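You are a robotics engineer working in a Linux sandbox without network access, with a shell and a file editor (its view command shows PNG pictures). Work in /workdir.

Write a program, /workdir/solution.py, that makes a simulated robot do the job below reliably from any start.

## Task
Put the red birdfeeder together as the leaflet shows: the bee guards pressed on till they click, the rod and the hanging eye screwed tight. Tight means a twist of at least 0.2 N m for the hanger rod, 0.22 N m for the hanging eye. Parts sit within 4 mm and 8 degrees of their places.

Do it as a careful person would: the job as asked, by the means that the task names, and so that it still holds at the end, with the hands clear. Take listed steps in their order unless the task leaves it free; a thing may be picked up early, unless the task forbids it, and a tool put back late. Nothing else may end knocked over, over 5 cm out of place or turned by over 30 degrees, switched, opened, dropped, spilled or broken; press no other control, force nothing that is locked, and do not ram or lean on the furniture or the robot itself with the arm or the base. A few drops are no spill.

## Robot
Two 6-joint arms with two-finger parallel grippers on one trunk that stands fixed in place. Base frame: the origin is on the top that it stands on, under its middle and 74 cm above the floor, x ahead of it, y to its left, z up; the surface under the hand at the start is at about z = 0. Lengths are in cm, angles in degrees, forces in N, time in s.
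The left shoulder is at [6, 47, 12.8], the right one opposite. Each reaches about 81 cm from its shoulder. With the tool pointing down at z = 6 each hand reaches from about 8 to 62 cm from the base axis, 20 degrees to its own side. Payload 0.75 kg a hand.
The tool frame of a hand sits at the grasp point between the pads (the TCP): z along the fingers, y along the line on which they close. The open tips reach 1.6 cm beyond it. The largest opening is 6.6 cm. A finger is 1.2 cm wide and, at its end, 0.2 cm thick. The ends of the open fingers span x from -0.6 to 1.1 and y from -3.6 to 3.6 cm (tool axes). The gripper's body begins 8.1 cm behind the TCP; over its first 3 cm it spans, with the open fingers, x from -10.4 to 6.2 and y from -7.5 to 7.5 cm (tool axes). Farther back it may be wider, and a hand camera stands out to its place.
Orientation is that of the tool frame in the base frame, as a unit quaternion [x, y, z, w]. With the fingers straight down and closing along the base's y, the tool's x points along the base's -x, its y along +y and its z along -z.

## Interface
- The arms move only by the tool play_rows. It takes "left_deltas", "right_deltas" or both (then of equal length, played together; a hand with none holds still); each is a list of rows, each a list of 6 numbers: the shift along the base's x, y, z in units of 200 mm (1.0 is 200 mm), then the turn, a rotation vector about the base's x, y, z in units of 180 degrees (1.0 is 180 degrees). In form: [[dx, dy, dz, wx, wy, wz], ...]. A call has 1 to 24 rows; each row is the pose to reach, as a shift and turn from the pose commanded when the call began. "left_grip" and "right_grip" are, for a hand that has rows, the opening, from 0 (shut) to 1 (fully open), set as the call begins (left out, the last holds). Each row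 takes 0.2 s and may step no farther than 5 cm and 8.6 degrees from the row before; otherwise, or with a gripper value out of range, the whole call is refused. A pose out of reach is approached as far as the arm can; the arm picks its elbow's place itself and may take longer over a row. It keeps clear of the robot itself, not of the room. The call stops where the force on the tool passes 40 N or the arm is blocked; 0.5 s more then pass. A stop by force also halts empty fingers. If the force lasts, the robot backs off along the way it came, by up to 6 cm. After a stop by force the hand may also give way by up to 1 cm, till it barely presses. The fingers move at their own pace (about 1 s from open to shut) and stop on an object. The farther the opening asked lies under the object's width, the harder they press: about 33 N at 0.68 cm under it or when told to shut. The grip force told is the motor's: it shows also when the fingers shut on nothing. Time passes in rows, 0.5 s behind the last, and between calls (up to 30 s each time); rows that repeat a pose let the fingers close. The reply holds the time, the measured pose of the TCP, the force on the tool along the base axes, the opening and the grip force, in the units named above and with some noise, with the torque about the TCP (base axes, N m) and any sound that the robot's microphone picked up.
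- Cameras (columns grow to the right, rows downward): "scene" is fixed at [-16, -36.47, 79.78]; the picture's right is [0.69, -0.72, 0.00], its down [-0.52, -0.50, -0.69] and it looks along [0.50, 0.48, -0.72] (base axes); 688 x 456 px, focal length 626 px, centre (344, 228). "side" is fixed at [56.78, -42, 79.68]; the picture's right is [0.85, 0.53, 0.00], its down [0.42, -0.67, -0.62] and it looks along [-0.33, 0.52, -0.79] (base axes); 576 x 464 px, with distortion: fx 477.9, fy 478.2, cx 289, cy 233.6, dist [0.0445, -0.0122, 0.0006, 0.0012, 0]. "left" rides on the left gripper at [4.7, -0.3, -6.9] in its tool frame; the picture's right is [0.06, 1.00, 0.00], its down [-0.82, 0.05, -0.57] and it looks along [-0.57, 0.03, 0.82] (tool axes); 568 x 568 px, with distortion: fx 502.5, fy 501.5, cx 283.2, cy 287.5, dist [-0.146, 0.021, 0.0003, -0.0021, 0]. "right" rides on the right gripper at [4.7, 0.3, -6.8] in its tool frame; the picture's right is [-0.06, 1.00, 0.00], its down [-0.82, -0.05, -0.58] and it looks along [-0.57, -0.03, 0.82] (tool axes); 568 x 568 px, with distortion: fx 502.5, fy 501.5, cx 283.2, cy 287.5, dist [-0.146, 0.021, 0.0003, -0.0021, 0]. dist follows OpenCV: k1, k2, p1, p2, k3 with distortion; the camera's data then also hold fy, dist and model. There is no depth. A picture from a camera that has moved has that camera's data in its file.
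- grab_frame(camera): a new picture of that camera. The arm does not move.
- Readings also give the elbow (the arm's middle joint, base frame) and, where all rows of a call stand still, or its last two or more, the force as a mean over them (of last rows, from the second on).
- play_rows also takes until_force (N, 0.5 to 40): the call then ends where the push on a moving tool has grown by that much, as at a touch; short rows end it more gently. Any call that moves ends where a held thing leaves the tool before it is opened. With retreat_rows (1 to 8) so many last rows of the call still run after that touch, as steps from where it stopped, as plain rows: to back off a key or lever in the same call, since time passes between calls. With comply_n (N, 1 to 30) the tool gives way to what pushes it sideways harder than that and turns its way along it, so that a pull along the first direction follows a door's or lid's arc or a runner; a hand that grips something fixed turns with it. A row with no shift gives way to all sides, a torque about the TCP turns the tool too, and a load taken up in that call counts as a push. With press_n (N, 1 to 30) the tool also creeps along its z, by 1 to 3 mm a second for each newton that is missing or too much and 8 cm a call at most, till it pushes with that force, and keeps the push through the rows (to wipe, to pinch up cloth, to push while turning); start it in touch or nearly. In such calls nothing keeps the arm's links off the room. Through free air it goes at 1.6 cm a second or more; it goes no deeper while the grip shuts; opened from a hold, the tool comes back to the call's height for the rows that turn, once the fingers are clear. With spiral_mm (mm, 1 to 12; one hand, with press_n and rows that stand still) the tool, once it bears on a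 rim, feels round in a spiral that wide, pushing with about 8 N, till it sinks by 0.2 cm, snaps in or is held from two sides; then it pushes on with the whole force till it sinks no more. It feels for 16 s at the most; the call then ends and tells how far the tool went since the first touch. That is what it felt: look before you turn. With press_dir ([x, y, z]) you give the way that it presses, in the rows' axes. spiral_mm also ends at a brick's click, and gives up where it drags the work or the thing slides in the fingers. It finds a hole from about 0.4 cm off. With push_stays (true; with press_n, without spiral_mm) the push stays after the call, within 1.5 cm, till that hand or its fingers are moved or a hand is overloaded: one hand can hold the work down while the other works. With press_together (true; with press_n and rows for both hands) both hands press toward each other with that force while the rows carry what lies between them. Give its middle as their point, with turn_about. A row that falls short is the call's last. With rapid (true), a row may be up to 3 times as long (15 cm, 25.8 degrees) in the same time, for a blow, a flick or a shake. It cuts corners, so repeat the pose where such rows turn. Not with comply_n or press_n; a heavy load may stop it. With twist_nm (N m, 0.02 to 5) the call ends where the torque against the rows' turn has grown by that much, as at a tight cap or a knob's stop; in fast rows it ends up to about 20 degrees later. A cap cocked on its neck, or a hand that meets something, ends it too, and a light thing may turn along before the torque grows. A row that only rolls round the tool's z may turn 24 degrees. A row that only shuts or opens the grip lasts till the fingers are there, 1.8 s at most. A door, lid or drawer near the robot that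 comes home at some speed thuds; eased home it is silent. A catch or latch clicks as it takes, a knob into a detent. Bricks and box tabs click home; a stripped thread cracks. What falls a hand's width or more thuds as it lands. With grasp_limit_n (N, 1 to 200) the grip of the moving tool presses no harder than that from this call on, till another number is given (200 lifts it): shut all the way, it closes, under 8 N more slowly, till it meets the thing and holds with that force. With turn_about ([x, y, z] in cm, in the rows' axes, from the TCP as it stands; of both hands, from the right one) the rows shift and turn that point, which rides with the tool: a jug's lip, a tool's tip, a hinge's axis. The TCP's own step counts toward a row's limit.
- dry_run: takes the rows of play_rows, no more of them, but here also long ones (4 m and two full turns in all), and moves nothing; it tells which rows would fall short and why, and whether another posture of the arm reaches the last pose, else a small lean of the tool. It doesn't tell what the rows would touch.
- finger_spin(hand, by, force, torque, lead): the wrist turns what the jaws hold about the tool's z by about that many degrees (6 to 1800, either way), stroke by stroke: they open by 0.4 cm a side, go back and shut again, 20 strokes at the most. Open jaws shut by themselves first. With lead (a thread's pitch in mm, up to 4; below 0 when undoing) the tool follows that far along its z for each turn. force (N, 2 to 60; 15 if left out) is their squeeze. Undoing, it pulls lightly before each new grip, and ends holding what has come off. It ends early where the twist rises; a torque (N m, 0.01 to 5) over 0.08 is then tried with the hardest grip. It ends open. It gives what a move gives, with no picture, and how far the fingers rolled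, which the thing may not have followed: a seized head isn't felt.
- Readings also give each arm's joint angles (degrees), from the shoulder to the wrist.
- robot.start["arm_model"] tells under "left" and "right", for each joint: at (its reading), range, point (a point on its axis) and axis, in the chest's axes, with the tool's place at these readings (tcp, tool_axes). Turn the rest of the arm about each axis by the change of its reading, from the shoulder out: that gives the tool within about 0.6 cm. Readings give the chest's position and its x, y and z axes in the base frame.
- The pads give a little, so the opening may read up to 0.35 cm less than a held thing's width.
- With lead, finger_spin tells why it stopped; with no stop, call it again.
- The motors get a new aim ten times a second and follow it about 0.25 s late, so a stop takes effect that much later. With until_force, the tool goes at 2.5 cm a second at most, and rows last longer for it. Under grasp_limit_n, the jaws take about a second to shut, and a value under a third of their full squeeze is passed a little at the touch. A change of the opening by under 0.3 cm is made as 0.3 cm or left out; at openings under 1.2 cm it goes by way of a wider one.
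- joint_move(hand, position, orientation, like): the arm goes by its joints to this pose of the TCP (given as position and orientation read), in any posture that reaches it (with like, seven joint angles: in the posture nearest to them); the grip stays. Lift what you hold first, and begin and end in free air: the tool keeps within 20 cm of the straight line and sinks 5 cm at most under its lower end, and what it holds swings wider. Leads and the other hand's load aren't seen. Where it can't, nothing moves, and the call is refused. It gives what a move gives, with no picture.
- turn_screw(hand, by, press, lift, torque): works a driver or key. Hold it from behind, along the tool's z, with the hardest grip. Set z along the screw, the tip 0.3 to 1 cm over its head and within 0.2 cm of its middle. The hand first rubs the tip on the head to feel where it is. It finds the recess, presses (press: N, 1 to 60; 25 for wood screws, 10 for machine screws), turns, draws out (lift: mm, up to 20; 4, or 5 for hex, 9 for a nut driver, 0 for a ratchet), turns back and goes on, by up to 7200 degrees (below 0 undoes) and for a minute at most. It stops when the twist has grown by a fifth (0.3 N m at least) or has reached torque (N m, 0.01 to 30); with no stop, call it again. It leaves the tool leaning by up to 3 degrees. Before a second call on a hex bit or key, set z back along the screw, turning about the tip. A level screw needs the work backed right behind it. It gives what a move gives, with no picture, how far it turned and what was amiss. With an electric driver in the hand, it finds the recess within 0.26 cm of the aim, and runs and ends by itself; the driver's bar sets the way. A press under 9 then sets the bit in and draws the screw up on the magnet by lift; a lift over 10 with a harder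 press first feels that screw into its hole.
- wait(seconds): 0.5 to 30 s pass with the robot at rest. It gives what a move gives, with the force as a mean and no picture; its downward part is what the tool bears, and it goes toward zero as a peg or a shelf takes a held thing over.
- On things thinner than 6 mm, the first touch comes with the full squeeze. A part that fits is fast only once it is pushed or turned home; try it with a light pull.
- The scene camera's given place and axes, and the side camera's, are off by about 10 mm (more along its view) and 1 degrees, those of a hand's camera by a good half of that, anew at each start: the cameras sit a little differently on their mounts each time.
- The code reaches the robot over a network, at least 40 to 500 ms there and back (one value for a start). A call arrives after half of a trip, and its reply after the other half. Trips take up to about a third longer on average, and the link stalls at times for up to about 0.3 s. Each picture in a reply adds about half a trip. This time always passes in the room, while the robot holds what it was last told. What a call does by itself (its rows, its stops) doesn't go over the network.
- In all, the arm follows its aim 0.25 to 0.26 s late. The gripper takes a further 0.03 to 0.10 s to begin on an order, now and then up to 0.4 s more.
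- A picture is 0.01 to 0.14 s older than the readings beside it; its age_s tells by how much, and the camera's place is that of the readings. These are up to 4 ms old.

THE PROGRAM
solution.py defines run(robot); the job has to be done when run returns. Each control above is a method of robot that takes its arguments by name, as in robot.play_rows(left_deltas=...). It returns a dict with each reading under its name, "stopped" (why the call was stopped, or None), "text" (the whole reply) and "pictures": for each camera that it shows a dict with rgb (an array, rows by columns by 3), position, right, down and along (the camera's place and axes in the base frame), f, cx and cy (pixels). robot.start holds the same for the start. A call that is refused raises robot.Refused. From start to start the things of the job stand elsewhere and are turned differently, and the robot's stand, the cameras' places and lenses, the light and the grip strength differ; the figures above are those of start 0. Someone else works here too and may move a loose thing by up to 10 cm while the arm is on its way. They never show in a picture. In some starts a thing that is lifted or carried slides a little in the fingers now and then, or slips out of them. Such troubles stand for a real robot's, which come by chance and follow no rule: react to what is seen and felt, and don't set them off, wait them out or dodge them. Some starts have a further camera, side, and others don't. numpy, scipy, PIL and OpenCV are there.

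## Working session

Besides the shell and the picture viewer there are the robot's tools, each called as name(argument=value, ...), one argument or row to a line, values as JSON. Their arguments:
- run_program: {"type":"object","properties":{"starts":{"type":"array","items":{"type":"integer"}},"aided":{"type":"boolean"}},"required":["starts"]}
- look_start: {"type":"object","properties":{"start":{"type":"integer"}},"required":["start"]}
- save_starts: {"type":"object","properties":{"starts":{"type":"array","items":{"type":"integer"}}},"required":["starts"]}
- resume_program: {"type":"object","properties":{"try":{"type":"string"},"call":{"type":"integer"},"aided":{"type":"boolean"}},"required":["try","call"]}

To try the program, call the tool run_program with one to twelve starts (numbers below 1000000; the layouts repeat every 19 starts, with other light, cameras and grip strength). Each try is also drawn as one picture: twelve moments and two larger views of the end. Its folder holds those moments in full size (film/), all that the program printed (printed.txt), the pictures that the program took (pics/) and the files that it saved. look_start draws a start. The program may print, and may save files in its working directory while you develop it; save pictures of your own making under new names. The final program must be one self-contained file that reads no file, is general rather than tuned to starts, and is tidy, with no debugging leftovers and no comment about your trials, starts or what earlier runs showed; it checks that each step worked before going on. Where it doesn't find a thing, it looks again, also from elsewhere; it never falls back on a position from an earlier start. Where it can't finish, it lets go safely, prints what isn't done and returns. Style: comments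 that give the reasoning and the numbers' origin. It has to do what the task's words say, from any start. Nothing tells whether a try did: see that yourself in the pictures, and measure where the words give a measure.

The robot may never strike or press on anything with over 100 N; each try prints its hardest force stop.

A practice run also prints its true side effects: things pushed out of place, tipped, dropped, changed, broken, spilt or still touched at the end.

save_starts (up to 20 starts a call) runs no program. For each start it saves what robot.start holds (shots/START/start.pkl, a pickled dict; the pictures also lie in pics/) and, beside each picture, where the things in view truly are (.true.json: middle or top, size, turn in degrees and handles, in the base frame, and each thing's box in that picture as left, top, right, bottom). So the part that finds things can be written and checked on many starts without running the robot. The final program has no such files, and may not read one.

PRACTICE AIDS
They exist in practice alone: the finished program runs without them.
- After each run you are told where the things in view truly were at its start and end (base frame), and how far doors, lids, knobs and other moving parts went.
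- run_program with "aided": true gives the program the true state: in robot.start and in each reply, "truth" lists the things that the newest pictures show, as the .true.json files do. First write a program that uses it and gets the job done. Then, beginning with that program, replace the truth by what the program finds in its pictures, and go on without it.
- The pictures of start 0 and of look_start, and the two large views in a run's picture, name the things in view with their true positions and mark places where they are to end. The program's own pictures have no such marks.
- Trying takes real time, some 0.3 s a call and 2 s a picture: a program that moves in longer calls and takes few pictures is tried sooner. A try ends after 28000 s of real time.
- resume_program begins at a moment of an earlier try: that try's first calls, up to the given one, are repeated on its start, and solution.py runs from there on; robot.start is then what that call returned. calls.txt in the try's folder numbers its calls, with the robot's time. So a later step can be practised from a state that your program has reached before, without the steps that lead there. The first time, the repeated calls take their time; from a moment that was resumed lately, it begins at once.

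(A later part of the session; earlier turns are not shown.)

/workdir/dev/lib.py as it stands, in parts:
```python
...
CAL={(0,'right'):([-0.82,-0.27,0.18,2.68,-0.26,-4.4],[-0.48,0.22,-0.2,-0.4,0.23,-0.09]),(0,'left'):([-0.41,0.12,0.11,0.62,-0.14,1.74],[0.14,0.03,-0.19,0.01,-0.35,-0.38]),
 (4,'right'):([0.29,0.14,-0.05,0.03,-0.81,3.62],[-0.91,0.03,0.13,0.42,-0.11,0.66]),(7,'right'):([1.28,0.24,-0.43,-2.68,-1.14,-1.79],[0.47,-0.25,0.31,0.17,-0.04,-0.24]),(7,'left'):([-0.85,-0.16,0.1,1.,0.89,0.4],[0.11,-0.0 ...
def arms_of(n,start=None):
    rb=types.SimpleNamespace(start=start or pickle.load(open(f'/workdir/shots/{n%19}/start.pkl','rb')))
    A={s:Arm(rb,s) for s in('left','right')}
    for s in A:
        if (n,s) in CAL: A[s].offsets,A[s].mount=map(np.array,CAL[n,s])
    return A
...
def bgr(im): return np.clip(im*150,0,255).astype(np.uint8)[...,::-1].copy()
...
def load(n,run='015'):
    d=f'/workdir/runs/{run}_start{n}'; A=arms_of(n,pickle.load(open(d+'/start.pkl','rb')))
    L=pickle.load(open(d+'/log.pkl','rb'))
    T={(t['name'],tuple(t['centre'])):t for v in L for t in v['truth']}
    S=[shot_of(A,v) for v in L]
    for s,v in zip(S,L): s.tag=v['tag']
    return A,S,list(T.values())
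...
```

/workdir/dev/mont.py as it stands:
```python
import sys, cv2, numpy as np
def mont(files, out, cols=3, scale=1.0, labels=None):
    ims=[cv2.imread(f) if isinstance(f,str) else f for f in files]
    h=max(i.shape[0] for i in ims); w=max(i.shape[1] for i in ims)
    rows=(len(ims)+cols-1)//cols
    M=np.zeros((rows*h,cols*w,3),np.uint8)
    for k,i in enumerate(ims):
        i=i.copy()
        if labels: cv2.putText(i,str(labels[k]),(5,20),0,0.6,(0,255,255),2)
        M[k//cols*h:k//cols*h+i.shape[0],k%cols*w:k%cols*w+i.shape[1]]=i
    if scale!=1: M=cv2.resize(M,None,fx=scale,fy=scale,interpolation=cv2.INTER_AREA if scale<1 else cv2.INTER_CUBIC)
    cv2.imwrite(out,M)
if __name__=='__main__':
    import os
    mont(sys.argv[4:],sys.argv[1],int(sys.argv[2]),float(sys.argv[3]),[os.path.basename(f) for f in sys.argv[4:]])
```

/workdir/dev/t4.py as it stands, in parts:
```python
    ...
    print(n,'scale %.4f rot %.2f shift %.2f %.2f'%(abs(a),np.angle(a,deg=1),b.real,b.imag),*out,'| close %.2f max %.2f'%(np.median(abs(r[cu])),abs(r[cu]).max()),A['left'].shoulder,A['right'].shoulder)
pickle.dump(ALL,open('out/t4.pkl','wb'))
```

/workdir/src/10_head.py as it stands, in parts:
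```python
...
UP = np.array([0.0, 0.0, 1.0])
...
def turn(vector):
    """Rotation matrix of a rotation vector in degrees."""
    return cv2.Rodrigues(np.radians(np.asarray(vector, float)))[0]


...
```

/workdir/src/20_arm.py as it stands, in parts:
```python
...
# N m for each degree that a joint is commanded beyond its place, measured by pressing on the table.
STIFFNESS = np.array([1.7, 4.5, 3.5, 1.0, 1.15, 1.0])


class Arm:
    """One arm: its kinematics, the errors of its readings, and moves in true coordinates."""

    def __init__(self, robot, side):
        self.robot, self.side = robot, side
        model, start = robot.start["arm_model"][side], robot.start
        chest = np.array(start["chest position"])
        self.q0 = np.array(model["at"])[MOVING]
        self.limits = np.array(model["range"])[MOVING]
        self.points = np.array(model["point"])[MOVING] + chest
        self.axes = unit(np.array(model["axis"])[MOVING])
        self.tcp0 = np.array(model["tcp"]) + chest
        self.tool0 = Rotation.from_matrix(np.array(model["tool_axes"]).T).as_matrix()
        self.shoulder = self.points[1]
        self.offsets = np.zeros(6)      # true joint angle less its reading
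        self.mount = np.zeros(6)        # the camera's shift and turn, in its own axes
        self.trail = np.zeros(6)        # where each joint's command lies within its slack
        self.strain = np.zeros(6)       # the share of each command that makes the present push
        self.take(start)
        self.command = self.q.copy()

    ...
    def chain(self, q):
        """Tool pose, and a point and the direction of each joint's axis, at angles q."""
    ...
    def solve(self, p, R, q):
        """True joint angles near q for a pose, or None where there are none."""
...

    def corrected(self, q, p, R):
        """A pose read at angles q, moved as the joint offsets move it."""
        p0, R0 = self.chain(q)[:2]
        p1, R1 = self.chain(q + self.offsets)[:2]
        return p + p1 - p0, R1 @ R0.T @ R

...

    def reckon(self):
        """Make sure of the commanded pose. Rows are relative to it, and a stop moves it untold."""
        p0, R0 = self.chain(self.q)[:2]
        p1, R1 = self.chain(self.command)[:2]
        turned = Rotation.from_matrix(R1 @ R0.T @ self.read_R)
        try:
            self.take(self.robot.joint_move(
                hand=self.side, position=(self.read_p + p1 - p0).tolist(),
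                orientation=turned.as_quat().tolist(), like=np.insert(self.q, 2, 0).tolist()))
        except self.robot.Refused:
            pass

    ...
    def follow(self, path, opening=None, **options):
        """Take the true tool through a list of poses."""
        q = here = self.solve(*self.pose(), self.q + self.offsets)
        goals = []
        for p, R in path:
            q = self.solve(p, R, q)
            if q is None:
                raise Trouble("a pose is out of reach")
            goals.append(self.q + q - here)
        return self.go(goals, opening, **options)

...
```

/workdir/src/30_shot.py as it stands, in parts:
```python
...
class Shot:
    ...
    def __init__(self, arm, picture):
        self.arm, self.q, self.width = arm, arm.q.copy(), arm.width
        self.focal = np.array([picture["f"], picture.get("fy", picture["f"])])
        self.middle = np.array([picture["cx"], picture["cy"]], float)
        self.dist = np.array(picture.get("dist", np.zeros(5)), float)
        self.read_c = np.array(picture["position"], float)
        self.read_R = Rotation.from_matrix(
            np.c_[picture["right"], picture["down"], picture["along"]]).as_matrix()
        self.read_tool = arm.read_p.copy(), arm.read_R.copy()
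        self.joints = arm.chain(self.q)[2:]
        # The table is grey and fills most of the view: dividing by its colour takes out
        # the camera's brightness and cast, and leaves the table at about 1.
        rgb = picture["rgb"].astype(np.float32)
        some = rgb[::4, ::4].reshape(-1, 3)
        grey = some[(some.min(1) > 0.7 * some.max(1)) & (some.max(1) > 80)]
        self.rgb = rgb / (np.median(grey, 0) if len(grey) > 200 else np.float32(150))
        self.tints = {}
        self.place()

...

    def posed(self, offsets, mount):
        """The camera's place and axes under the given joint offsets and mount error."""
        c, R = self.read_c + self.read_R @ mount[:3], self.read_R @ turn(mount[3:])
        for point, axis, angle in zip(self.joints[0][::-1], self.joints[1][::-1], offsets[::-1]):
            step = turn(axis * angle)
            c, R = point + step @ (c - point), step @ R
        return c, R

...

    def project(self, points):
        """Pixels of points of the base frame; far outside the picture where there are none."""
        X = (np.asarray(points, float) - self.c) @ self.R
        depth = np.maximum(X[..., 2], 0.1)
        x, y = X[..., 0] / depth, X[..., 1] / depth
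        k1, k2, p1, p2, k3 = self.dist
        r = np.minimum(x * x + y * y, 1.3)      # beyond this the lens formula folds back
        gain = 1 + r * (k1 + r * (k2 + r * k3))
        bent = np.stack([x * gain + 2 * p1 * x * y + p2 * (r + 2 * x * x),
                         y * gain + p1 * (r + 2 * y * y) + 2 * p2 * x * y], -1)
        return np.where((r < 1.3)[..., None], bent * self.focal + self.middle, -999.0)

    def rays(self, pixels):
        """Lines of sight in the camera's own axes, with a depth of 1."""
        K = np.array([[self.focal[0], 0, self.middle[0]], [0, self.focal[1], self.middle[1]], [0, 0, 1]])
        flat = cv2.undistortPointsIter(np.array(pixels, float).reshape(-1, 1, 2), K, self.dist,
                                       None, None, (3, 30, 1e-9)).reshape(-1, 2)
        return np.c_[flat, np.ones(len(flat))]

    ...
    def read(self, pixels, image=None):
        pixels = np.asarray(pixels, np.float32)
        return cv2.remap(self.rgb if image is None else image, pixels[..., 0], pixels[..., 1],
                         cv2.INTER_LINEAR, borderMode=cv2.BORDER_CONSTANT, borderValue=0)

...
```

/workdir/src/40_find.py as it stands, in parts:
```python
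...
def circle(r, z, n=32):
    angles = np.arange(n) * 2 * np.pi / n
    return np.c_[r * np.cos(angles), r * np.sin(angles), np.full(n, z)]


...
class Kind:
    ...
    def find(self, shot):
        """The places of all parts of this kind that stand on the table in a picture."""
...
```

```bash
cd /workdir/dev && cat > t5.py <<'E'
from lib import *
ALL=pickle.load(open('out/t4.pkl','rb'))
LV={'dish':1.8,'cover':2.9,'flower':0.85,'guard':1.73,'moat':2.6}; KS=list(LV)
for n in (21,22,23,24,26,27,29):
    A,S,T=load(n); O=[o for o in ALL[n] if o[1] in LV]
    lm=sorted({tuple(o[3]) for o in O}); ID=np.array([lm.index(tuple(o[3])) for o in O]); pic=np.array([o[0] for o in O]); kk=np.array([KS.index(o[1]) for o in O])
    ray=np.array([(o[2]+LV[o[1]]*UP-S[o[0]].c)@S[o[0]].R for o in O]); ray/=ray[:,2:]
    L0=np.array(lm)[:,:2]; own=[int(s.arm.side=='right') for s in S]; wt=np.where(kk==0,0.4,1)[:,None]
    for s in S:
        p,R,P,Ax=s.arm.chain(s.q)
        ms=[(0.8,(P[1]+P[2])/2,2),(0.6,(P[2]+P[4])/2,4),(0.15,P[4],5),(1.0,p-12*R[:,2]-1.0*R[:,0],6)]
        s.tau=np.array([sum(m*np.cross(x-P[j],[0,0,-0.098])@Ax[j] for m,x,k in ms if j<k) for j in range(6)])
    for model in ('','base','base flex','base lev','base flex lev foc'):
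        def res(x,only=False):
            E=x[:52].reshape(2,26); cs=[];Rs=[]
            for s,a in zip(S,own):
                e=E[a]; c,R=s.posed(e[:6]+e[12:18]*s.tau*('flex' in model),e[6:12])
                if 'base' in model:
                    Q=turn([e[21],e[22],0]); c=s.arm.shoulder+Q@(c-s.arm.shoulder)+e[18:21]; R=Q@R
                cs.append(c);Rs.append(R)
            cs=np.array(cs);Rs=np.array(Rs)
            X=np.c_[(L0+x[57:].reshape(-1,2))[ID],np.array(list(LV.values()))[kk]+x[52:57][kk]*('lev' in model)]
            X=np.einsum('ni,nij->nj',X-cs[pic],Rs[pic]); f=1+0.01*E[np.array(own)[pic],23:24]*('foc' in model)
            r=(X[:,:2]/X[:,2:]*f-ray[:,:2])*502
            if only: return r
            return np.r_[(r*wt).ravel()/0.4,(E/np.r_[LIKELY,[1]*6,[.5]*3,[.5]*2,1,1,1]).ravel(),x[52:57]/np.array([.3,.3,.3,.02,.3]),x[57:]/3]
        x=np.zeros(57+2*len(lm))
        for a,sd in enumerate(('left','right')): x[26*a:26*a+12]=np.r_[A[sd].offsets,A[sd].mount]
        x=least_squares(res,x,loss='soft_l1',max_nfev=12).x; r=np.linalg.norm(res(x,True),axis=1)[kk>0]
        print(n,'%-18s'%model,'px %.2f %.2f'%(np.median(r),np.percentile(r,90)),'shift',x[57:].reshape(-1,2).mean(0),'base',x[18:23],x[44:49],'lev',x[52:57], *(('flex',x[12:18],x[38:44],'foc',x[[23,49]]) if 'foc' in model else ()))
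E
time python t5.py
```

```text
21                    px 0.53 1.40 shift [-0.36 -0.19] base [ 0. -0.  0.  0. -0.] [-0. -0. -0.  0. -0.] lev [ 0. -0. -0.  0. -0.]
21 base               px 0.48 1.10 shift [-0.06 -0.02] base [ 0.34  0.2   0.02 -0.04  0.03] [ 0.41  0.12  0.01 -0.05 -0.17] lev [ 0. -0.  0. -0. -0.]
21 base flex          px 0.57 1.63 shift [-0.05 -0.02] base [ 0.3   0.17  0.    0.02 -0.02] [ 0.32  0.06 -0.03 -0.06 -0.07] lev [ 0.  0. -0.  0.  0.]
21 base lev           px 0.41 1.01 shift [-0.06 -0.02] base [ 0.35  0.2   0.01 -0.02  0.02] [ 0.4   0.12 -0.   -0.06 -0.17] lev [ 0.02 -0.01 -0.05 -0.02  0.06]
21 base flex lev foc  px 0.74 2.32 shift [-0.04 -0.01] base [ 0.27  0.16  0.    0.03 -0.03] [ 0.27  0.03 -0.04 -0.05 -0.05] lev [ 0.01 -0.01  0.    0.01  0.01] flex [-0.    0.   -0.03  0.   -0.   -0.  ] [ 0.   -0.01 -0.07  0.   -0.01 -0.  ] foc [0.   0.02]
22                    px 0.39 1.36 shift [0.08 0.18] base [ 0.  0. -0. -0. -0.] [-0.  0. -0.  0.  0.] lev [-0. -0. -0.  0. -0.]
22 base               px 0.43 1.27 shift [0.   0.03] base [ 0.15 -0.22 -0.03  0.05 -0.16] [-0.19 -0.18 -0.09  0.14  0.15] lev [ 0. -0. -0. -0. -0.]
22 base flex          px 0.79 1.86 shift [0.   0.03] base [ 0.12 -0.2  -0.06  0.04 -0.06] [-0.15 -0.14 -0.07  0.1   0.15] lev [ 0. -0.  0.  0. -0.]
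22 base lev           px 0.42 1.47 shift [0.   0.03] base [ 0.15 -0.22 -0.03  0.05 -0.15] [-0.18 -0.17 -0.08  0.14  0.15] lev [-0.03  0.01  0.01  0.01 -0.05]
22 base flex lev foc  px 0.39 1.51 shift [0.01 0.03] base [ 0.14 -0.23 -0.05  0.06 -0.1 ] [-0.2  -0.16 -0.08  0.15  0.18] lev [-0.    0.01  0.03  0.01 -0.05] flex [ 0.   -0.03  0.01 -0.    0.04  0.  ] [ 0.   -0.01  0.    0.01 -0.02 -0.  ] foc [0. 0.]
23                    px 0.42 1.63 shift [-0.07  0.1 ] base [ 0. -0.  0. -0.  0.] [ 0. -0. -0.  0. -0.] lev [-0.  0. -0.  0.  0.]
23 base               px 0.44 1.42 shift [-0.02  0.02] base [ 0.26 -0.11 -0.03  0.08 -0.05] [-0.05 -0.08 -0.01 -0.   -0.01] lev [ 0.  0. -0.  0.  0.]
23 base flex          px 0.42 1.34 shift [-0.03  0.01] base [ 0.38 -0.08 -0.03  0.12 -0.07] [-0.06 -0.09 -0.01 -0.02 -0.03] lev [-0.  0. -0. -0.  0.]
23 base lev           px 0.36 0.96 shift [-0.02  0.02] base [ 0.33 -0.14 -0.04  0.05 -0.05] [-0.07 -0.09 -0.01 -0.02 -0.06] lev [ 0.02  0.02 -0.    0.   -0.06]
23 base flex lev foc  px 0.42 1.48 shift [-0.03  0.01] base [ 0.36 -0.07 -0.02  0.11 -0.07] [-0.06 -0.09  0.   -0.01 -0.03] lev [ 0.02 -0.03  0.02  0.03 -0.08] flex [ 0.   -0.   -0.04 -0.01 -0.    0.  ] [ 0.   -0.    0.01 -0.   -0.01  0.  ] foc [0.02 0.  ]
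24                    px 0.76 2.53 shift [-0.18 -0.01] base [-0.  0. -0.  0. -0.] [ 0.  0. -0.  0. -0.] lev [-0. -0. -0.  0.  0.]
24 base               px 0.32 0.73 shift [-0.07 -0.  ] base [ 0.44  0.09 -0.03  0.08 -0.15] [ 0.36 -0.07 -0.    0.02 -0.04] lev [ 0. -0. -0.  0.  0.]
24 base flex          px 0.43 1.52 shift [-0.05 -0.  ] base [ 0.32  0.08 -0.06  0.08 -0.09] [ 0.3  -0.07 -0.02 -0.02 -0.04] lev [-0. -0.  0.  0. -0.]
24 base lev           px 0.40 0.94 shift [-0.06 -0.  ] base [ 0.42  0.07 -0.04  0.07 -0.15] [ 0.35 -0.06 -0.    0.01 -0.06] lev [ 0.    0.   -0.02  0.02 -0.02]
24 base flex lev foc  px 0.39 1.53 shift [-0.05 -0.  ] base [ 0.33  0.09 -0.06  0.08 -0.09] [ 0.3  -0.07 -0.01 -0.03 -0.05] lev [ 0.01  0.   -0.01  0.04 -0.01] flex [ 0.   -0.02 -0.04  0.01  0.    0.  ] [ 0.   -0.01 -0.03  0.    0.    0.  ] foc [ 0.01 -0.01]
26                    px 0.56 0.93 shift [0.16 0.05] base [0. 0. 0. 0. 0.] [ 0. -0. -0. -0.  0.] lev [ 0.  0. -0. -0.  0.]
26 base               px 0.41 0.83 shift [0.02 0.  ] base [ 0.01 -0.06  0.01 -0.05  0.02] [-0.21  0.01  0.07  0.1   0.34] lev [-0.  0.  0. -0.  0.]
26 base flex          px 0.40 0.75 shift [0.02 0.  ] base [ 0.02 -0.09  0.01 -0.04  0.01] [-0.22  0.04  0.06  0.11  0.25] lev [ 0. -0.  0.  0.  0.]
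26 base lev           px 0.44 0.73 shift [0.02 0.  ] base [ 0.01 -0.05 -0.   -0.01  0.01] [-0.22  0.03  0.05  0.07  0.29] lev [-0.01  0.   -0.03 -0.01  0.06]
26 base flex lev foc  px 0.44 0.75 shift [0.02 0.  ] base [ 0.02 -0.08  0.01 -0.02 -0.  ] [-0.22  0.05  0.05  0.09  0.22] lev [-0.02 -0.   -0.03 -0.01  0.04] flex [ 0.    0.    0.02  0.   -0.01  0.  ] [-0.    0.01  0.01 -0.    0.02 -0.  ] foc [0.   0.02]
27                    px 0.60 1.88 shift [-0.19  0.  ] base [-0. -0.  0. -0.  0.] [-0.  0. -0.  0.  0.] lev [ 0. -0. -0. -0. -0.]
27 base               px 0.34 0.98 shift [-0.04  0.  ] base [ 0.21 -0.19 -0.02  0.09 -0.09] [ 0.29  0.14 -0.   -0.08 -0.15] lev [ 0. -0.  0. -0. -0.]
27 base flex          px 0.57 1.35 shift [-0.04  0.  ] base [ 0.22 -0.13 -0.01  0.01 -0.06] [ 0.26  0.07 -0.02 -0.05 -0.08] lev [-0.  0. -0.  0. -0.]
27 base lev           px 0.30 0.72 shift [-0.04  0.  ] base [ 0.21 -0.19 -0.03  0.07 -0.09] [ 0.3   0.18  0.02 -0.1  -0.15] lev [-0.03  0.03  0.03  0.01 -0.05]
27 base flex lev foc  px 0.44 1.17 shift [-0.04  0.  ] base [ 0.22 -0.15  0.    0.01 -0.07] [ 0.28  0.1  -0.01 -0.05 -0.09] lev [-0.02  0.03  0.04 -0.   -0.02] flex [ 0.    0.02  0.02  0.01  0.01 -0.  ] [-0.   -0.   -0.01 -0.    0.01  0.  ] foc [0.01 0.  ]
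29                    px 0.39 1.20 shift [0.14 0.  ] base [-0.  0.  0. -0.  0.] [ 0. -0.  0. -0. -0.] lev [-0.  0. -0.  0. -0.]
29 base               px 0.23 0.42 shift [ 0.04 -0.  ] base [-0.24 -0.05 -0.07 -0.12  0.26] [-0.22  0.05 -0.08 -0.06  0.05] lev [-0. -0. -0. -0. -0.]
29 base flex          px 0.27 0.54 shift [0.04 0.  ] base [-0.25 -0.03 -0.05 -0.11  0.2 ] [-0.22  0.03 -0.03 -0.03  0.05] lev [ 0. -0. -0.  0.  0.]
29 base lev           px 0.25 0.55 shift [ 0.04 -0.  ] base [-0.26 -0.02 -0.05 -0.06  0.18] [-0.22  0.03 -0.04 -0.05  0.02] lev [-0.02  0.03 -0.02  0.01  0.05]
29 base flex lev foc  px 0.29 0.62 shift [0.04 0.  ] base [-0.26 -0.03 -0.04 -0.08  0.14] [-0.22  0.03 -0.03 -0.04  0.02] lev [-0.01  0.04 -0.02  0.    0.06] flex [0.   0.01 0.02 0.01 0.01 0.  ] [ 0.    0.   -0.    0.02  0.    0.  ] foc [ 0.   -0.02]
real	1m23.459s
user	1m51.229s
sys	0m0.294s
```

```bash
cd /workdir/dev && python - <<'E'
s=open('t5.py').read()
s=s.replace("x=least_squares(res,x,loss='soft_l1',max_nfev=12).x;","""N=2*len(ray)
        for it in range(2):
            r=res(x); J=np.array([(res(x+1e-4*e)-r)/1e-4 for e in np.eye(len(x))]).T; dx=np.zeros(len(x))
            for k in range(12):
                w=np.ones(len(r)); 
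                if k or it: w[:N]=1/np.sqrt(1+((r+J@dx)[:N]/1.5)**2)
                dx=-np.linalg.lstsq(J*w[:,None],r*w,rcond=None)[0]
            x=x+dx
       """)
s=s.replace("'','base','base flex','base lev','base flex lev foc'","'lev','base lev','base flex lev foc'")
open('t5.py','w').write(s)
E
time OMP_NUM_THREADS=1 python t5.py
```

```text
21 lev                px 0.35 1.05 shift [-0.56 -0.22] base [ 0.  0. -0.  0. -0.] [ 0.  0.  0.  0. -0.] lev [ 0.05 -0.01 -0.01 -0.    0.26]
21 base lev           px 0.20 0.46 shift [-0.46 -0.21] base [ 0.14  0.18 -0.06 -0.43  0.08] [ 0.03 -0.1   0.   -0.13 -0.34] lev [-0.   -0.08 -0.02  0.   -0.01]
21 base flex lev foc  px 0.17 0.41 shift [-0.46 -0.21] base [ 0.14  0.17  0.07 -0.43  0.1 ] [ 0.03 -0.09 -0.02 -0.23 -0.28] lev [ 0.   -0.08 -0.02  0.   -0.01] flex [-0.    0.    0.02  0.2   0.2  -0.06] [ 0.   -0.01  0.11 -0.16 -0.37 -0.03] foc [ 0.05 -0.44]
22 lev                px 0.19 0.72 shift [0.06 0.37] base [-0.  0. -0.  0. -0.] [-0.  0.  0.  0. -0.] lev [-0.05  0.03 -0.04  0.   -0.  ]
22 base lev           px 0.14 0.35 shift [0.17 0.32] base [ 0.01 -0.3  -0.06  0.31 -0.56] [-0.07  0.19 -0.2   0.13  0.27] lev [ 0.01  0.04 -0.01  0.    0.  ]
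22 base flex lev foc  px 0.14 0.26 shift [0.22 0.3 ] base [ 0.   -0.32  0.03  0.33 -0.63] [-0.08  0.22 -0.26  0.23  0.22] lev [ 0.03 -0.05 -0.01  0.    0.  ] flex [ 0.   -0.03  0.1  -0.17  0.15  0.  ] [ 0.    0.01 -0.11  0.05  0.23 -0.02] foc [-0.05  0.22]
23 lev                px 0.24 0.44 shift [-0.18  0.28] base [ 0. -0. -0. -0.  0.] [-0. -0.  0.  0. -0.] lev [ 0.02  0.05 -0.02 -0.01  0.16]
23 base lev           px 0.17 0.31 shift [-0.17  0.15] base [ 0.2   0.01  0.2  -0.28 -0.01] [-0.14 -0.05  0.17 -0.05 -0.25] lev [-0.03  0.05 -0.03 -0.    0.2 ]
23 base flex lev foc  px 0.15 0.27 shift [-0.17  0.15] base [ 0.2   0.02  0.27 -0.34 -0.  ] [-0.14 -0.07  0.17 -0.03 -0.28] lev [-0.04  0.03 -0.04 -0.    0.23] flex [-0.    0.01  0.14 -0.19 -0.14 -0.  ] [ 0.    0.01 -0.06 -0.08  0.25  0.04] foc [0.36 0.03]
24 lev                px 0.27 0.78 shift [-0.62  0.02] base [-0. -0. -0. -0.  0.] [-0.  0. -0.  0.  0.] lev [ 0.01 -0.   -0.03  0.   -0.04]
24 base lev           px 0.14 0.26 shift [-0.51 -0.04] base [ 0.1   0.22  0.07 -0.12 -0.24] [ 0.07 -0.21  0.17  0.05  0.12] lev [ 0.01  0.   -0.03 -0.   -0.04]
24 base flex lev foc  px 0.14 0.24 shift [-0.52 -0.03] base [ 0.1   0.21  0.03 -0.13 -0.29] [ 0.07 -0.2   0.1   0.01  0.14] lev [ 0.02  0.   -0.03 -0.   -0.02] flex [-0.    0.02  0.01 -0.11 -0.03 -0.03] [ 0.   -0.   -0.02 -0.06 -0.17 -0.01] foc [ 0.09 -0.06]
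26 lev                px 0.38 1.12 shift [0.19 0.07] base [ 0. -0.  0.  0.  0.] [ 0.  0. -0. -0. -0.] lev [-0.07  0.   -0.06 -0.01  0.08]
26 base lev           px 0.31 0.58 shift [ 0.05 -0.06] base [ 0.12  0.01  0.23 -0.13  0.  ] [-0.13  0.01  0.31 -0.17  0.59] lev [ 0.03  0.   -0.02 -0.    0.09]
26 base flex lev foc  px 0.25 0.51 shift [ 0.04 -0.04] base [ 0.12 -0.01  0.27 -0.18  0.02] [-0.13  0.03  0.37 -0.02  0.52] lev [ 0.03  0.   -0.01 -0.    0.06] flex [ 0.   -0.    0.09  0.   -0.31  0.01] [ 0.    0.03 -0.17  0.05  1.   -0.02] foc [0.33 0.37]
27 lev                px 0.32 1.23 shift [-0.45 -0.04] base [-0.  0. -0. -0.  0.] [ 0.  0.  0.  0. -0.] lev [-0.1   0.06  0.01 -0.   -0.09]
27 base lev           px 0.19 0.43 shift [-0.21 -0.01] base [ 0.01 -0.27 -0.19  0.13 -0.27] [ 0.07  0.28  0.14 -0.4  -0.2 ] lev [-0.07  0.07 -0.01  0.   -0.03]
27 base flex lev foc  px 0.13 0.28 shift [-0.22  0.  ] base [ 0.01 -0.3  -0.04  0.12 -0.19] [ 0.07  0.29  0.22 -0.41 -0.18] lev [-0.06  0.08 -0.01 -0.   -0.01] flex [-0.    0.01  0.05  0.18  0.16 -0.02] [ 0.   -0.01  0.13 -0.42 -0.07 -0.01] foc [ 0.28 -0.08]
29 lev                px 0.24 0.53 shift [ 0.32 -0.03] base [ 0.  0.  0. -0.  0.] [-0. -0. -0.  0. -0.] lev [ 0.01  0.14 -0.01  0.01  0.16]
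29 base lev           px 0.15 0.26 shift [0.23 0.03] base [-0.06 -0.08 -0.12 -0.09  0.34] [-0.01  0.07 -0.25 -0.03 -0.06] lev [-0.02  0.03 -0.01  0.   -0.01]
29 base flex lev foc  px 0.14 0.26 shift [0.24 0.04] base [-0.06 -0.06 -0.15 -0.12  0.32] [-0.01  0.05 -0.09 -0.01 -0.06] lev [-0.    0.02 -0.01  0.   -0.02] flex [-0.   -0.    0.01  0.18 -0.14  0.01] [-0.   -0.02  0.04  0.25  0.19  0.03] foc [ 0.04 -0.01]
real	0m11.137s
user	0m10.898s
sys	0m0.216s
```

```bash
cd /workdir/dev
cat > t6.py <<'E'
from lib import *
ims=[]
for n in (19,22,23,27):
    A,S,T=load(n)
    for sd in A:
        ss=[s for s in S if s.arm.side==sd and s.tag=='s']
        m=np.sort([s.rgb.mean(-1) for s in ss],0)[-3]
        im=bgr(np.dstack([m]*3)); s=ss[0]; p,R=s.tool
        for x in(-0.6,0.6):
          for y in(-3.3,3.3):
            cv2.circle(im,tuple(s.project(p+R@[x,y,1.6]).astype(int)),3,(0,0,255),-1)
        ims.append(im[80:400])
mont(ims,'out/a.png',2,1)
E
python t6.py
```

```text
(no output)
```

View /workdir/dev/out/a.png

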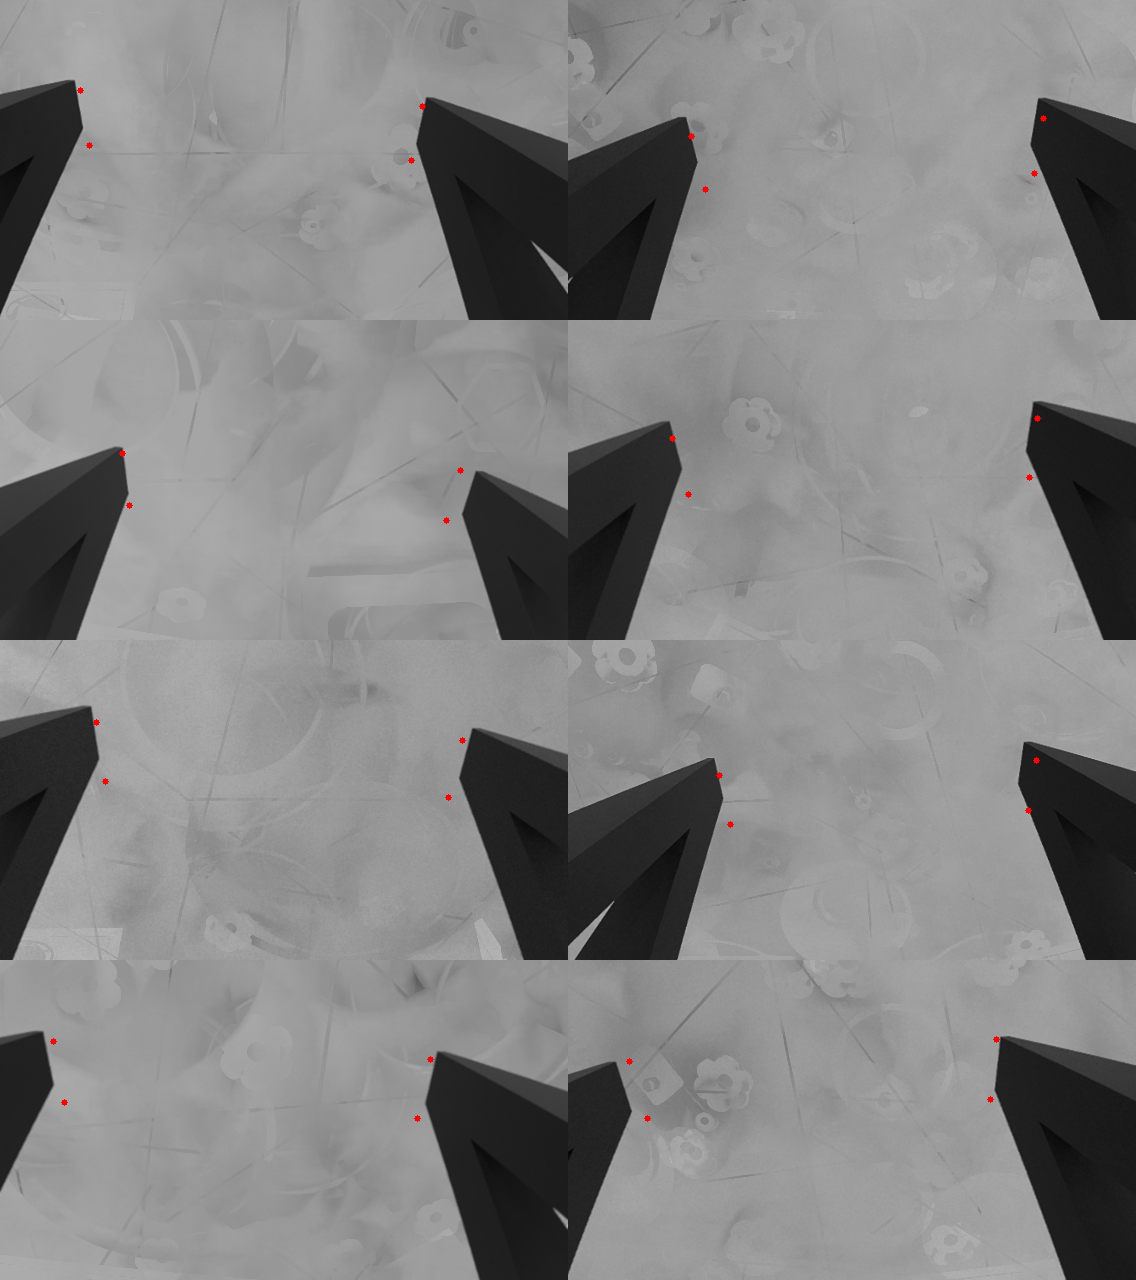

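```bash
cd /workdir && python - <<'E'
s=open('src/20_arm.py').read()
s=s.replace('''        self.offsets = np.zeros(6)      # true joint angle less its reading
        self.mount = np.zeros(6)        # the camera's shift and turn, in its own axes
''','''        self.errors = np.zeros(len(LIKELY))
''')
s=s.replace('''STIFFNESS = np.array([1.7, 4.5, 3.5, 1.0, 1.15, 1.0])
''','''STIFFNESS = np.array([1.7, 4.5, 3.5, 1.0, 1.15, 1.0])
# What the readings don't know of an arm, and how large each error tends to be: the zero of the
# six joints and the tilt of its foot (degrees), the place of its foot (cm), and the place (cm)
# and turn (degrees) of the camera on its mount.
LIKELY = np.array([1.5, 0.5, 0.5, 3, 1.5, 4] + [0.3] * 5 + [0.6] * 6)
''')
a=s.index('    def corrected'); b=s.index('    def reckon')
s=s[:a]+'''    def corrected(self, joints, p, R, errors):
        """Where a pose that was read with the joints' axes at joints lies under these errors."""
        for point, axis, angle in zip(joints[0][::-1], joints[1][::-1], errors[5::-1]):
            step = turn(axis * angle)
            p, R = point + step @ (p - point), step @ R
        tilt = turn([errors[6], errors[7], 0])
        return self.shoulder + errors[8:11] + tilt @ (p - self.shoulder), tilt @ R

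    def pose(self):
        return self.corrected(self.chain(self.q)[2:], self.read_p, self.read_R, self.errors)

'''+s[b:]
s=s.replace('self.q + self.offsets','self.q + self.errors[:6]')
open('src/20_arm.py','w').write(s)
s=open('src/30_shot.py').read()
a=s.index('    def posed'); b=s.index('    def project')
s=s[:a]+'''    def posed(self, errors):
        """The camera's place and axes under the given errors of its arm."""
        return self.arm.corrected(self.joints, self.read_c + self.read_R @ errors[11:14],
                                  self.read_R @ turn(errors[14:]), errors)

    def place(self):
        self.c, self.R = self.posed(self.arm.errors)
        self.tool = self.arm.corrected(self.joints, *self.read_tool, self.arm.errors)

'''+s[b:]
s=s.replace("self.arm, self.q, self.width = arm, arm.q.copy(), arm.width","self.arm = arm").replace("arm.chain(self.q)[2:]","arm.chain(arm.q)[2:]")
open('src/30_shot.py','w').write(s)
s=open('dev/lib.py').read()
a=s.index('CAL={'); b=s.index('def arms_of')
s=s[:a]+'CAL={}\n'+s[b:]
s=s.replace("A[s].offsets,A[s].mount=map(np.array,CAL[n,s])","A[s].errors=np.array(CAL[n,s])")
open('dev/lib.py','w').write(s)
E
rm dev/cals.pkl
cat > src/50_calibrate.py <<'E'
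# ------------------------------------------------------------ self-calibration

# The inner corners of the open fingertips on the camera's side, in the tool frame.
CORNERS = np.array([[1.0, -3.3, 1.6], [1.0, 3.3, 1.6]])
CW = 1


def fingertips(shots):
    """Lines of sight to the two corners. The fingers are what stays dark in all pictures of a hand."""
    light = np.sort([shot.rgb.mean(-1) for shot in shots], 0)[-3]
    rows, columns = np.nonzero(cv2.resize(light, None, fx=3, fy=3, interpolation=cv2.INTER_LINEAR) < 0.7)
    pixels = (np.c_[columns, rows] - 1) / 3
    p, R = shots[0].tool
    corners = []
    for expected, inward in zip(shots[0].project(p + CORNERS @ R.T), (1, -1)):
        near = np.r_[pixels[np.linalg.norm(pixels - expected, axis=1) < 130], [expected - [inward * 130, -130]]]
        corners.append(near[(near @ [inward, -1]).argmax()])
    return shots[0].rays(corners)


def settle(misfit, x, rounds=3):
    """Least squares for unknowns of size about 1, in which pairs that fit badly lose their weight."""
    for _ in range(rounds):
        r = misfit(x).ravel()
        J = np.array([(misfit(x + 1e-3 * e).ravel() - r) / 1e-3 for e in np.eye(len(x))]).T
        step = np.zeros(len(x))
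        for _ in range(10):
            weight = np.repeat(1 / (1 + ((r + J @ step).reshape(-1, 2) ** 2).sum(1) / 4), 2)
            step = -np.linalg.solve(J.T * weight @ J + np.eye(len(x)), J.T * weight @ r + x)
        x = x + step
    return x


def calibrate(arms, shots, gates):
    """Find the errors of both arms under which all pictures agree.

    A part's height is known, so each sighting gives a place. Sightings of one kind that lie
    within a gate of each other are taken for the same part, and the gate narrows step by step.
    The fingertips tie each camera to its tool. Gives, for each arm, how many of its sightings
    are borne out by another picture.
    """
    kinds = [DISH, COVER, FLOWER, GUARD, MOAT]
    levels = np.array([kind.hole[1] if kind.hole else kind.mark[3] for kind in kinds])
    found = [(i, k, *((place + levels[k] * UP - shot.c) @ shot.R))
             for i, shot in enumerate(shots) for k, kind in enumerate(kinds) for place in kind.find(shot)]
    if not found:
        return np.zeros(len(arms), int)
    found = np.array(found)
    picture, kind, sight = found[:, 0].astype(int), found[:, 1].astype(int), found[:, 2:]
    owner = np.array([arms.index(shot.arm) for shot in shots])
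    own = [[shot for shot in shots if shot.arm is arm] for arm in arms]
    tips = [fingertips(some) for some in own]
    # A pixel covers more of the table the farther off it is; the dish's thin ring is the least sure.
    doubt = (sight[:, 2] / 30) ** 1.5 * np.where(kind == 0, 2.5, 1)

    def places(x):
        errors = x.reshape(len(arms), -1) * LIKELY
        c, R = map(np.array, zip(*[shot.posed(errors[a]) for shot, a in zip(shots, owner)]))
        way = np.einsum("nij,nj->ni", R[picture], sight)
        return (c[picture] + way * ((levels[kind] - c[picture, 2]) / way[:, 2])[:, None])[:, :2]

    def gaps(x):
        at = places(x)
        same = (kind[:, None] == kind) & (picture[:, None] != picture)
        return np.where(same, np.linalg.norm(at[:, None] - at, axis=2), np.inf)

    def misfit(x):
        at = places(x)
        misses = [(at[a] - at[b]) / np.hypot(doubt[a], doubt[b])[:, None] / (gate / 7)]
        for (shot, *_), seen, errors in zip(own, tips, x.reshape(len(arms), -1) * LIKELY):
            p, R = shot.read_tool
            corners = ((p + CORNERS @ R.T - shot.read_c) @ shot.read_R - errors[11:14]) @ turn(errors[14:])
            misses.append((corners / corners[:, 2:] - seen)[:, :2] * 10 / (gate / 10) * CW)
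        return np.concatenate(misses)

    x = np.concatenate([arm.errors / LIKELY for arm in arms])
    for gate in gates:
        a, b = np.nonzero(np.triu(gaps(x) < gate))
        x = settle(misfit, x, 2)
    for arm, errors in zip(arms, x.reshape(len(arms), -1) * LIKELY):
        arm.errors = errors
    for shot in shots:
        shot.place()
    return np.bincount(owner[picture[gaps(x).min(1) < 0.15]], minlength=len(arms))
E
cd dev && cat > t3.py <<'E'
from lib import *
import time,lib
lib.CW=float(sys.argv[1]); CAL.clear()
CALS={}; TIP=[]
for n in range(19,31):
    A,S,T=load(n); arms=[A['left'],A['right']]; t0=time.time()
    sv=[s for s in S if s.tag=='s']
    g1=calibrate(arms,sv,(6,4,2.5,1.5,0.8)); g2=calibrate(arms,sv,(0.8,0.4,0.2))
    print(n,g1,g2,'%.0fs'%(time.time()-t0))
    for a in arms:
        ss=[s for s in sv if s.arm is a]; s=ss[0]; p,R=s.tool
        w=fingertips(ss)@s.R.T@R; c=(s.c-p)@R; X=c+w*(1.6-c[2])/w[:,2:]; TIP.append(X[:,:2].ravel())
        print('    ',np.array2string(a.errors,precision=1),TIP[-1]); CALS[n,a.side]=a.errors
print(np.mean(TIP,0),np.std(TIP,0),np.median(TIP,0))
pickle.dump(CALS,open('cals.pkl','wb'))
E
OMP_NUM_THREADS=1 python t3.py 0
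```

```text
19 [28 38] [29 38] 7s
     [-0.4 -0.3 -0.5  0.7  0.7  1.5  0.4 -0.1 -0.   0.1 -0.4  0.6  0.5 -0.1 -0.1  0.2 -0. ] [ 0.81 -3.35  0.83  3.4 ]
     [-0.7  0.1  0.1  2.7 -0.7 -4.   0.2  0.   0.  -0.1  0.3 -0.3 -0.   0.  -0.9  0.3  0. ] [ 3.13 -2.64  1.05  3.07]
20 [14 26] [16 28] 6s
     [ 0.7  0.   0.4 -1.5 -1.3  1.  -0.  -0.3 -0.  -0.1 -0.3 -0.2 -0.7 -0.5  0.4  0.2  0.2] [ 0.81 -3.32  0.75  3.43]
     [ 0.4  0.3 -0.4 -1.3  1.   0.   0.1  0.   0.   0.1  0.1  0.3 -0.1 -0.1  0.1  0.4  0.4] [ 0.68 -3.36  0.72  3.12]
21 [31 25] [32 29] 5s
     [-0.8 -0.3 -0.1  3.   1.2  3.7 -0.3  0.1  0.   0.1 -0.3 -0.3  0.   0.   0.1 -0.  -0.3] [ 0.83 -3.33  0.78  3.38]
     [ 0.3  0.3  0.3 -1.5  1.5 -0.6 -0.1 -0.3 -0.  -0.1  0.2  0.  -0.1 -0.  -0.3 -0.3 -0.3] [ 0.99 -3.28  0.96  3.24]
22 [10 20] [15 23] 6s
     [-0.2 -0.2  0.8 -1.8  0.1  2.   0.5 -0.6 -0.  -0.3  0.1 -0.3 -0.5 -0.1 -0.5  0.   0. ] [ 0.88 -3.28  0.76  3.43]
     [-0.2 -0.2 -0.3  1.5 -0.6  0.9  0.2  0.2  0.   0.3 -0.1  0.   0.4  0.2 -0.2  0.1  0.1] [ 0.94 -3.32  0.92  3.14]
23 [14 37] [18 42] 6s
     [-1.7  0.   0.1  2.8  2.4  0.2 -0.3 -0.   0.1  0.  -0.1 -0.1  0.6  0.7 -0.   0.2  0.1] [ 0.86 -3.37  0.81  3.37]
     [ 0.6  0.2 -0.2  0.1 -1.   3.8 -0.1 -0.2 -0.1 -0.   0.  -0.4  0.3 -1.3 -0.1 -0.3 -0.2] [ 1.02 -3.33  1.05  2.98]
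24 [25 38] [27 42] 6s
     [-0.9  0.3 -0.4  3.   2.1  1.7 -0.2 -0.3  0.   0.2 -0.3  0.1 -0.1 -0.1  0.1  0.4  0.2] [ 0.82 -3.4   0.73  3.41]
     [-0.6 -0.  -0.   2.2  1.5 -0.7  0.1  0.1 -0.  -0.2  0.2  0.9 -0.3 -0.7 -0.2  0.1 -0.2] [ 3.33 -3.01  0.66  3.11]
25 [13 33] [19 35] 6s
     [ 0.5 -0.2  0.3 -2.9  0.6  0.2  0.1  0.2 -0.  -0.1  0.1 -0.2 -0.2 -1.  -0.2  0.1  0.1] [ 0.74 -3.36  0.69  3.33]
     [-0.3  0.1  0.4  2.4 -1.3  4.7  0.1 -0.2  0.   0.1  0.2  1.  -0.1  0.2 -0.1 -0.3  0.2] [ 1.04 -3.3   1.07  3.07]
26 [13 35] [16 38] 6s
     [-0.7  0.1  0.1  0.9  1.   1.1 -0.2  0.1  0.  -0.   0.   0.3  0.1 -0.9 -0.4 -0.5 -0.4] [ 0.77 -3.4   0.7   3.42]
     [ 1.3  0.1 -0.4 -2.7 -1.2 -2.  -0.   0.5 -0.   0.   0.2  0.1 -0.4 -0.9  0.  -0.2 -0.1] [ 2.69 -2.81  0.84  3.3 ]
27 [15 31] [19 31] 6s
     [ 1.7  0.3  0.  -4.7  0.4 -0.6  0.1 -0.3 -0.  -0.3 -0.2  0.7  0.4  0.9 -0.1  0.3  0.1] [ 0.82 -3.49  2.08  2.73]
     [ 1.2 -0.6  1.1 -3.9 -0.4  0.7 -0.5 -0.1  0.   0.3  0.1  0.7  0.3  0.9 -0.2  0.3  0.3] [ 3.02 -2.9   0.74  3.34]
28 [21 27] [25 30] 6s
     [ 1.4  0.4  0.2 -3.9 -0.9 -1.8  0.3 -0.5 -0.  -0.1  0.  -0.5 -0.5 -0.2 -0.5 -0.1 -0.1] [ 0.65 -3.45  0.6   3.39]
     [ 0.4  0.   0.2 -1.5 -0.3 -0.3  0.2  0.   0.   0.1  0.1  0.2 -0.7 -0.1  0.6  0.5  0.5] [ 0.83 -3.51  0.87  3.25]
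29 [23 33] [24 35] 6s
     [ 0.  -0.4  0.1  0.  -1.  -0.7 -0.1  0.3 -0.  -0.1 -0.3 -0.6 -0.1 -0.4  0.5  0.6  0.4] [ 0.76 -3.33  0.7   3.53]
     [-0.5 -0.3  0.4  1.5 -1.4  0.6 -0.1  0.   0.   0.1 -0.2 -0.6  0.5  0.1  0.   0.1  0. ] [ 0.61 -3.61  0.64  3.3 ]
30 [25 22] [25 29] 7s
     [ 0.1  0.1  0.   0.5 -0.3 -0.2 -0.1  0.1  0.  -0.1 -0.  -0.2  0.2  0.2 -0.1  0.2 -0.1] [ 0.8  -3.3   0.84  3.39]
     [ 0.2 -0.4  0.1 -1.5  0.7 -1.7 -0.1  0.4 -0.   0.1 -0.   0.   0.5 -0.9 -0.1  0.1 -0. ] [ 0.75 -3.43  0.8   3.1 ]
[ 1.19 -3.29  0.86  3.26] [0.84 0.22 0.28 0.18] [ 0.82 -3.33  0.79  3.32]
```

```bash
cd /workdir/dev && cat > t6.py <<'E'
from lib import *
ims=[]
for n in (19,23,24,25,26,29):
    A,S,T=load(n)
    for sd in A:
        ss=[s for s in S if s.arm.side==sd and s.tag=='s']
        m=np.sort([s.rgb.mean(-1) for s in ss],0)[-3]
        im=bgr(np.dstack([m,m,m+(m<0.7)*0.5])); s=ss[0]; p,R=s.tool
        for uv in s.project(s.c+fingertips(ss)@s.R.T*10): cv2.circle(im,tuple(uv.astype(int)),4,(0,0,255),1)
        for uv in s.project(p+np.array([[0.8,-3.35,1.6],[0.8,3.35,1.6]])@R.T): cv2.circle(im,tuple(uv.astype(int)),2,(0,255,0),-1)
        ims.append(im[40:300])
mont(ims,'out/a.png',2,0.8)
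E
python t6.py
```

```text
(no output)
```

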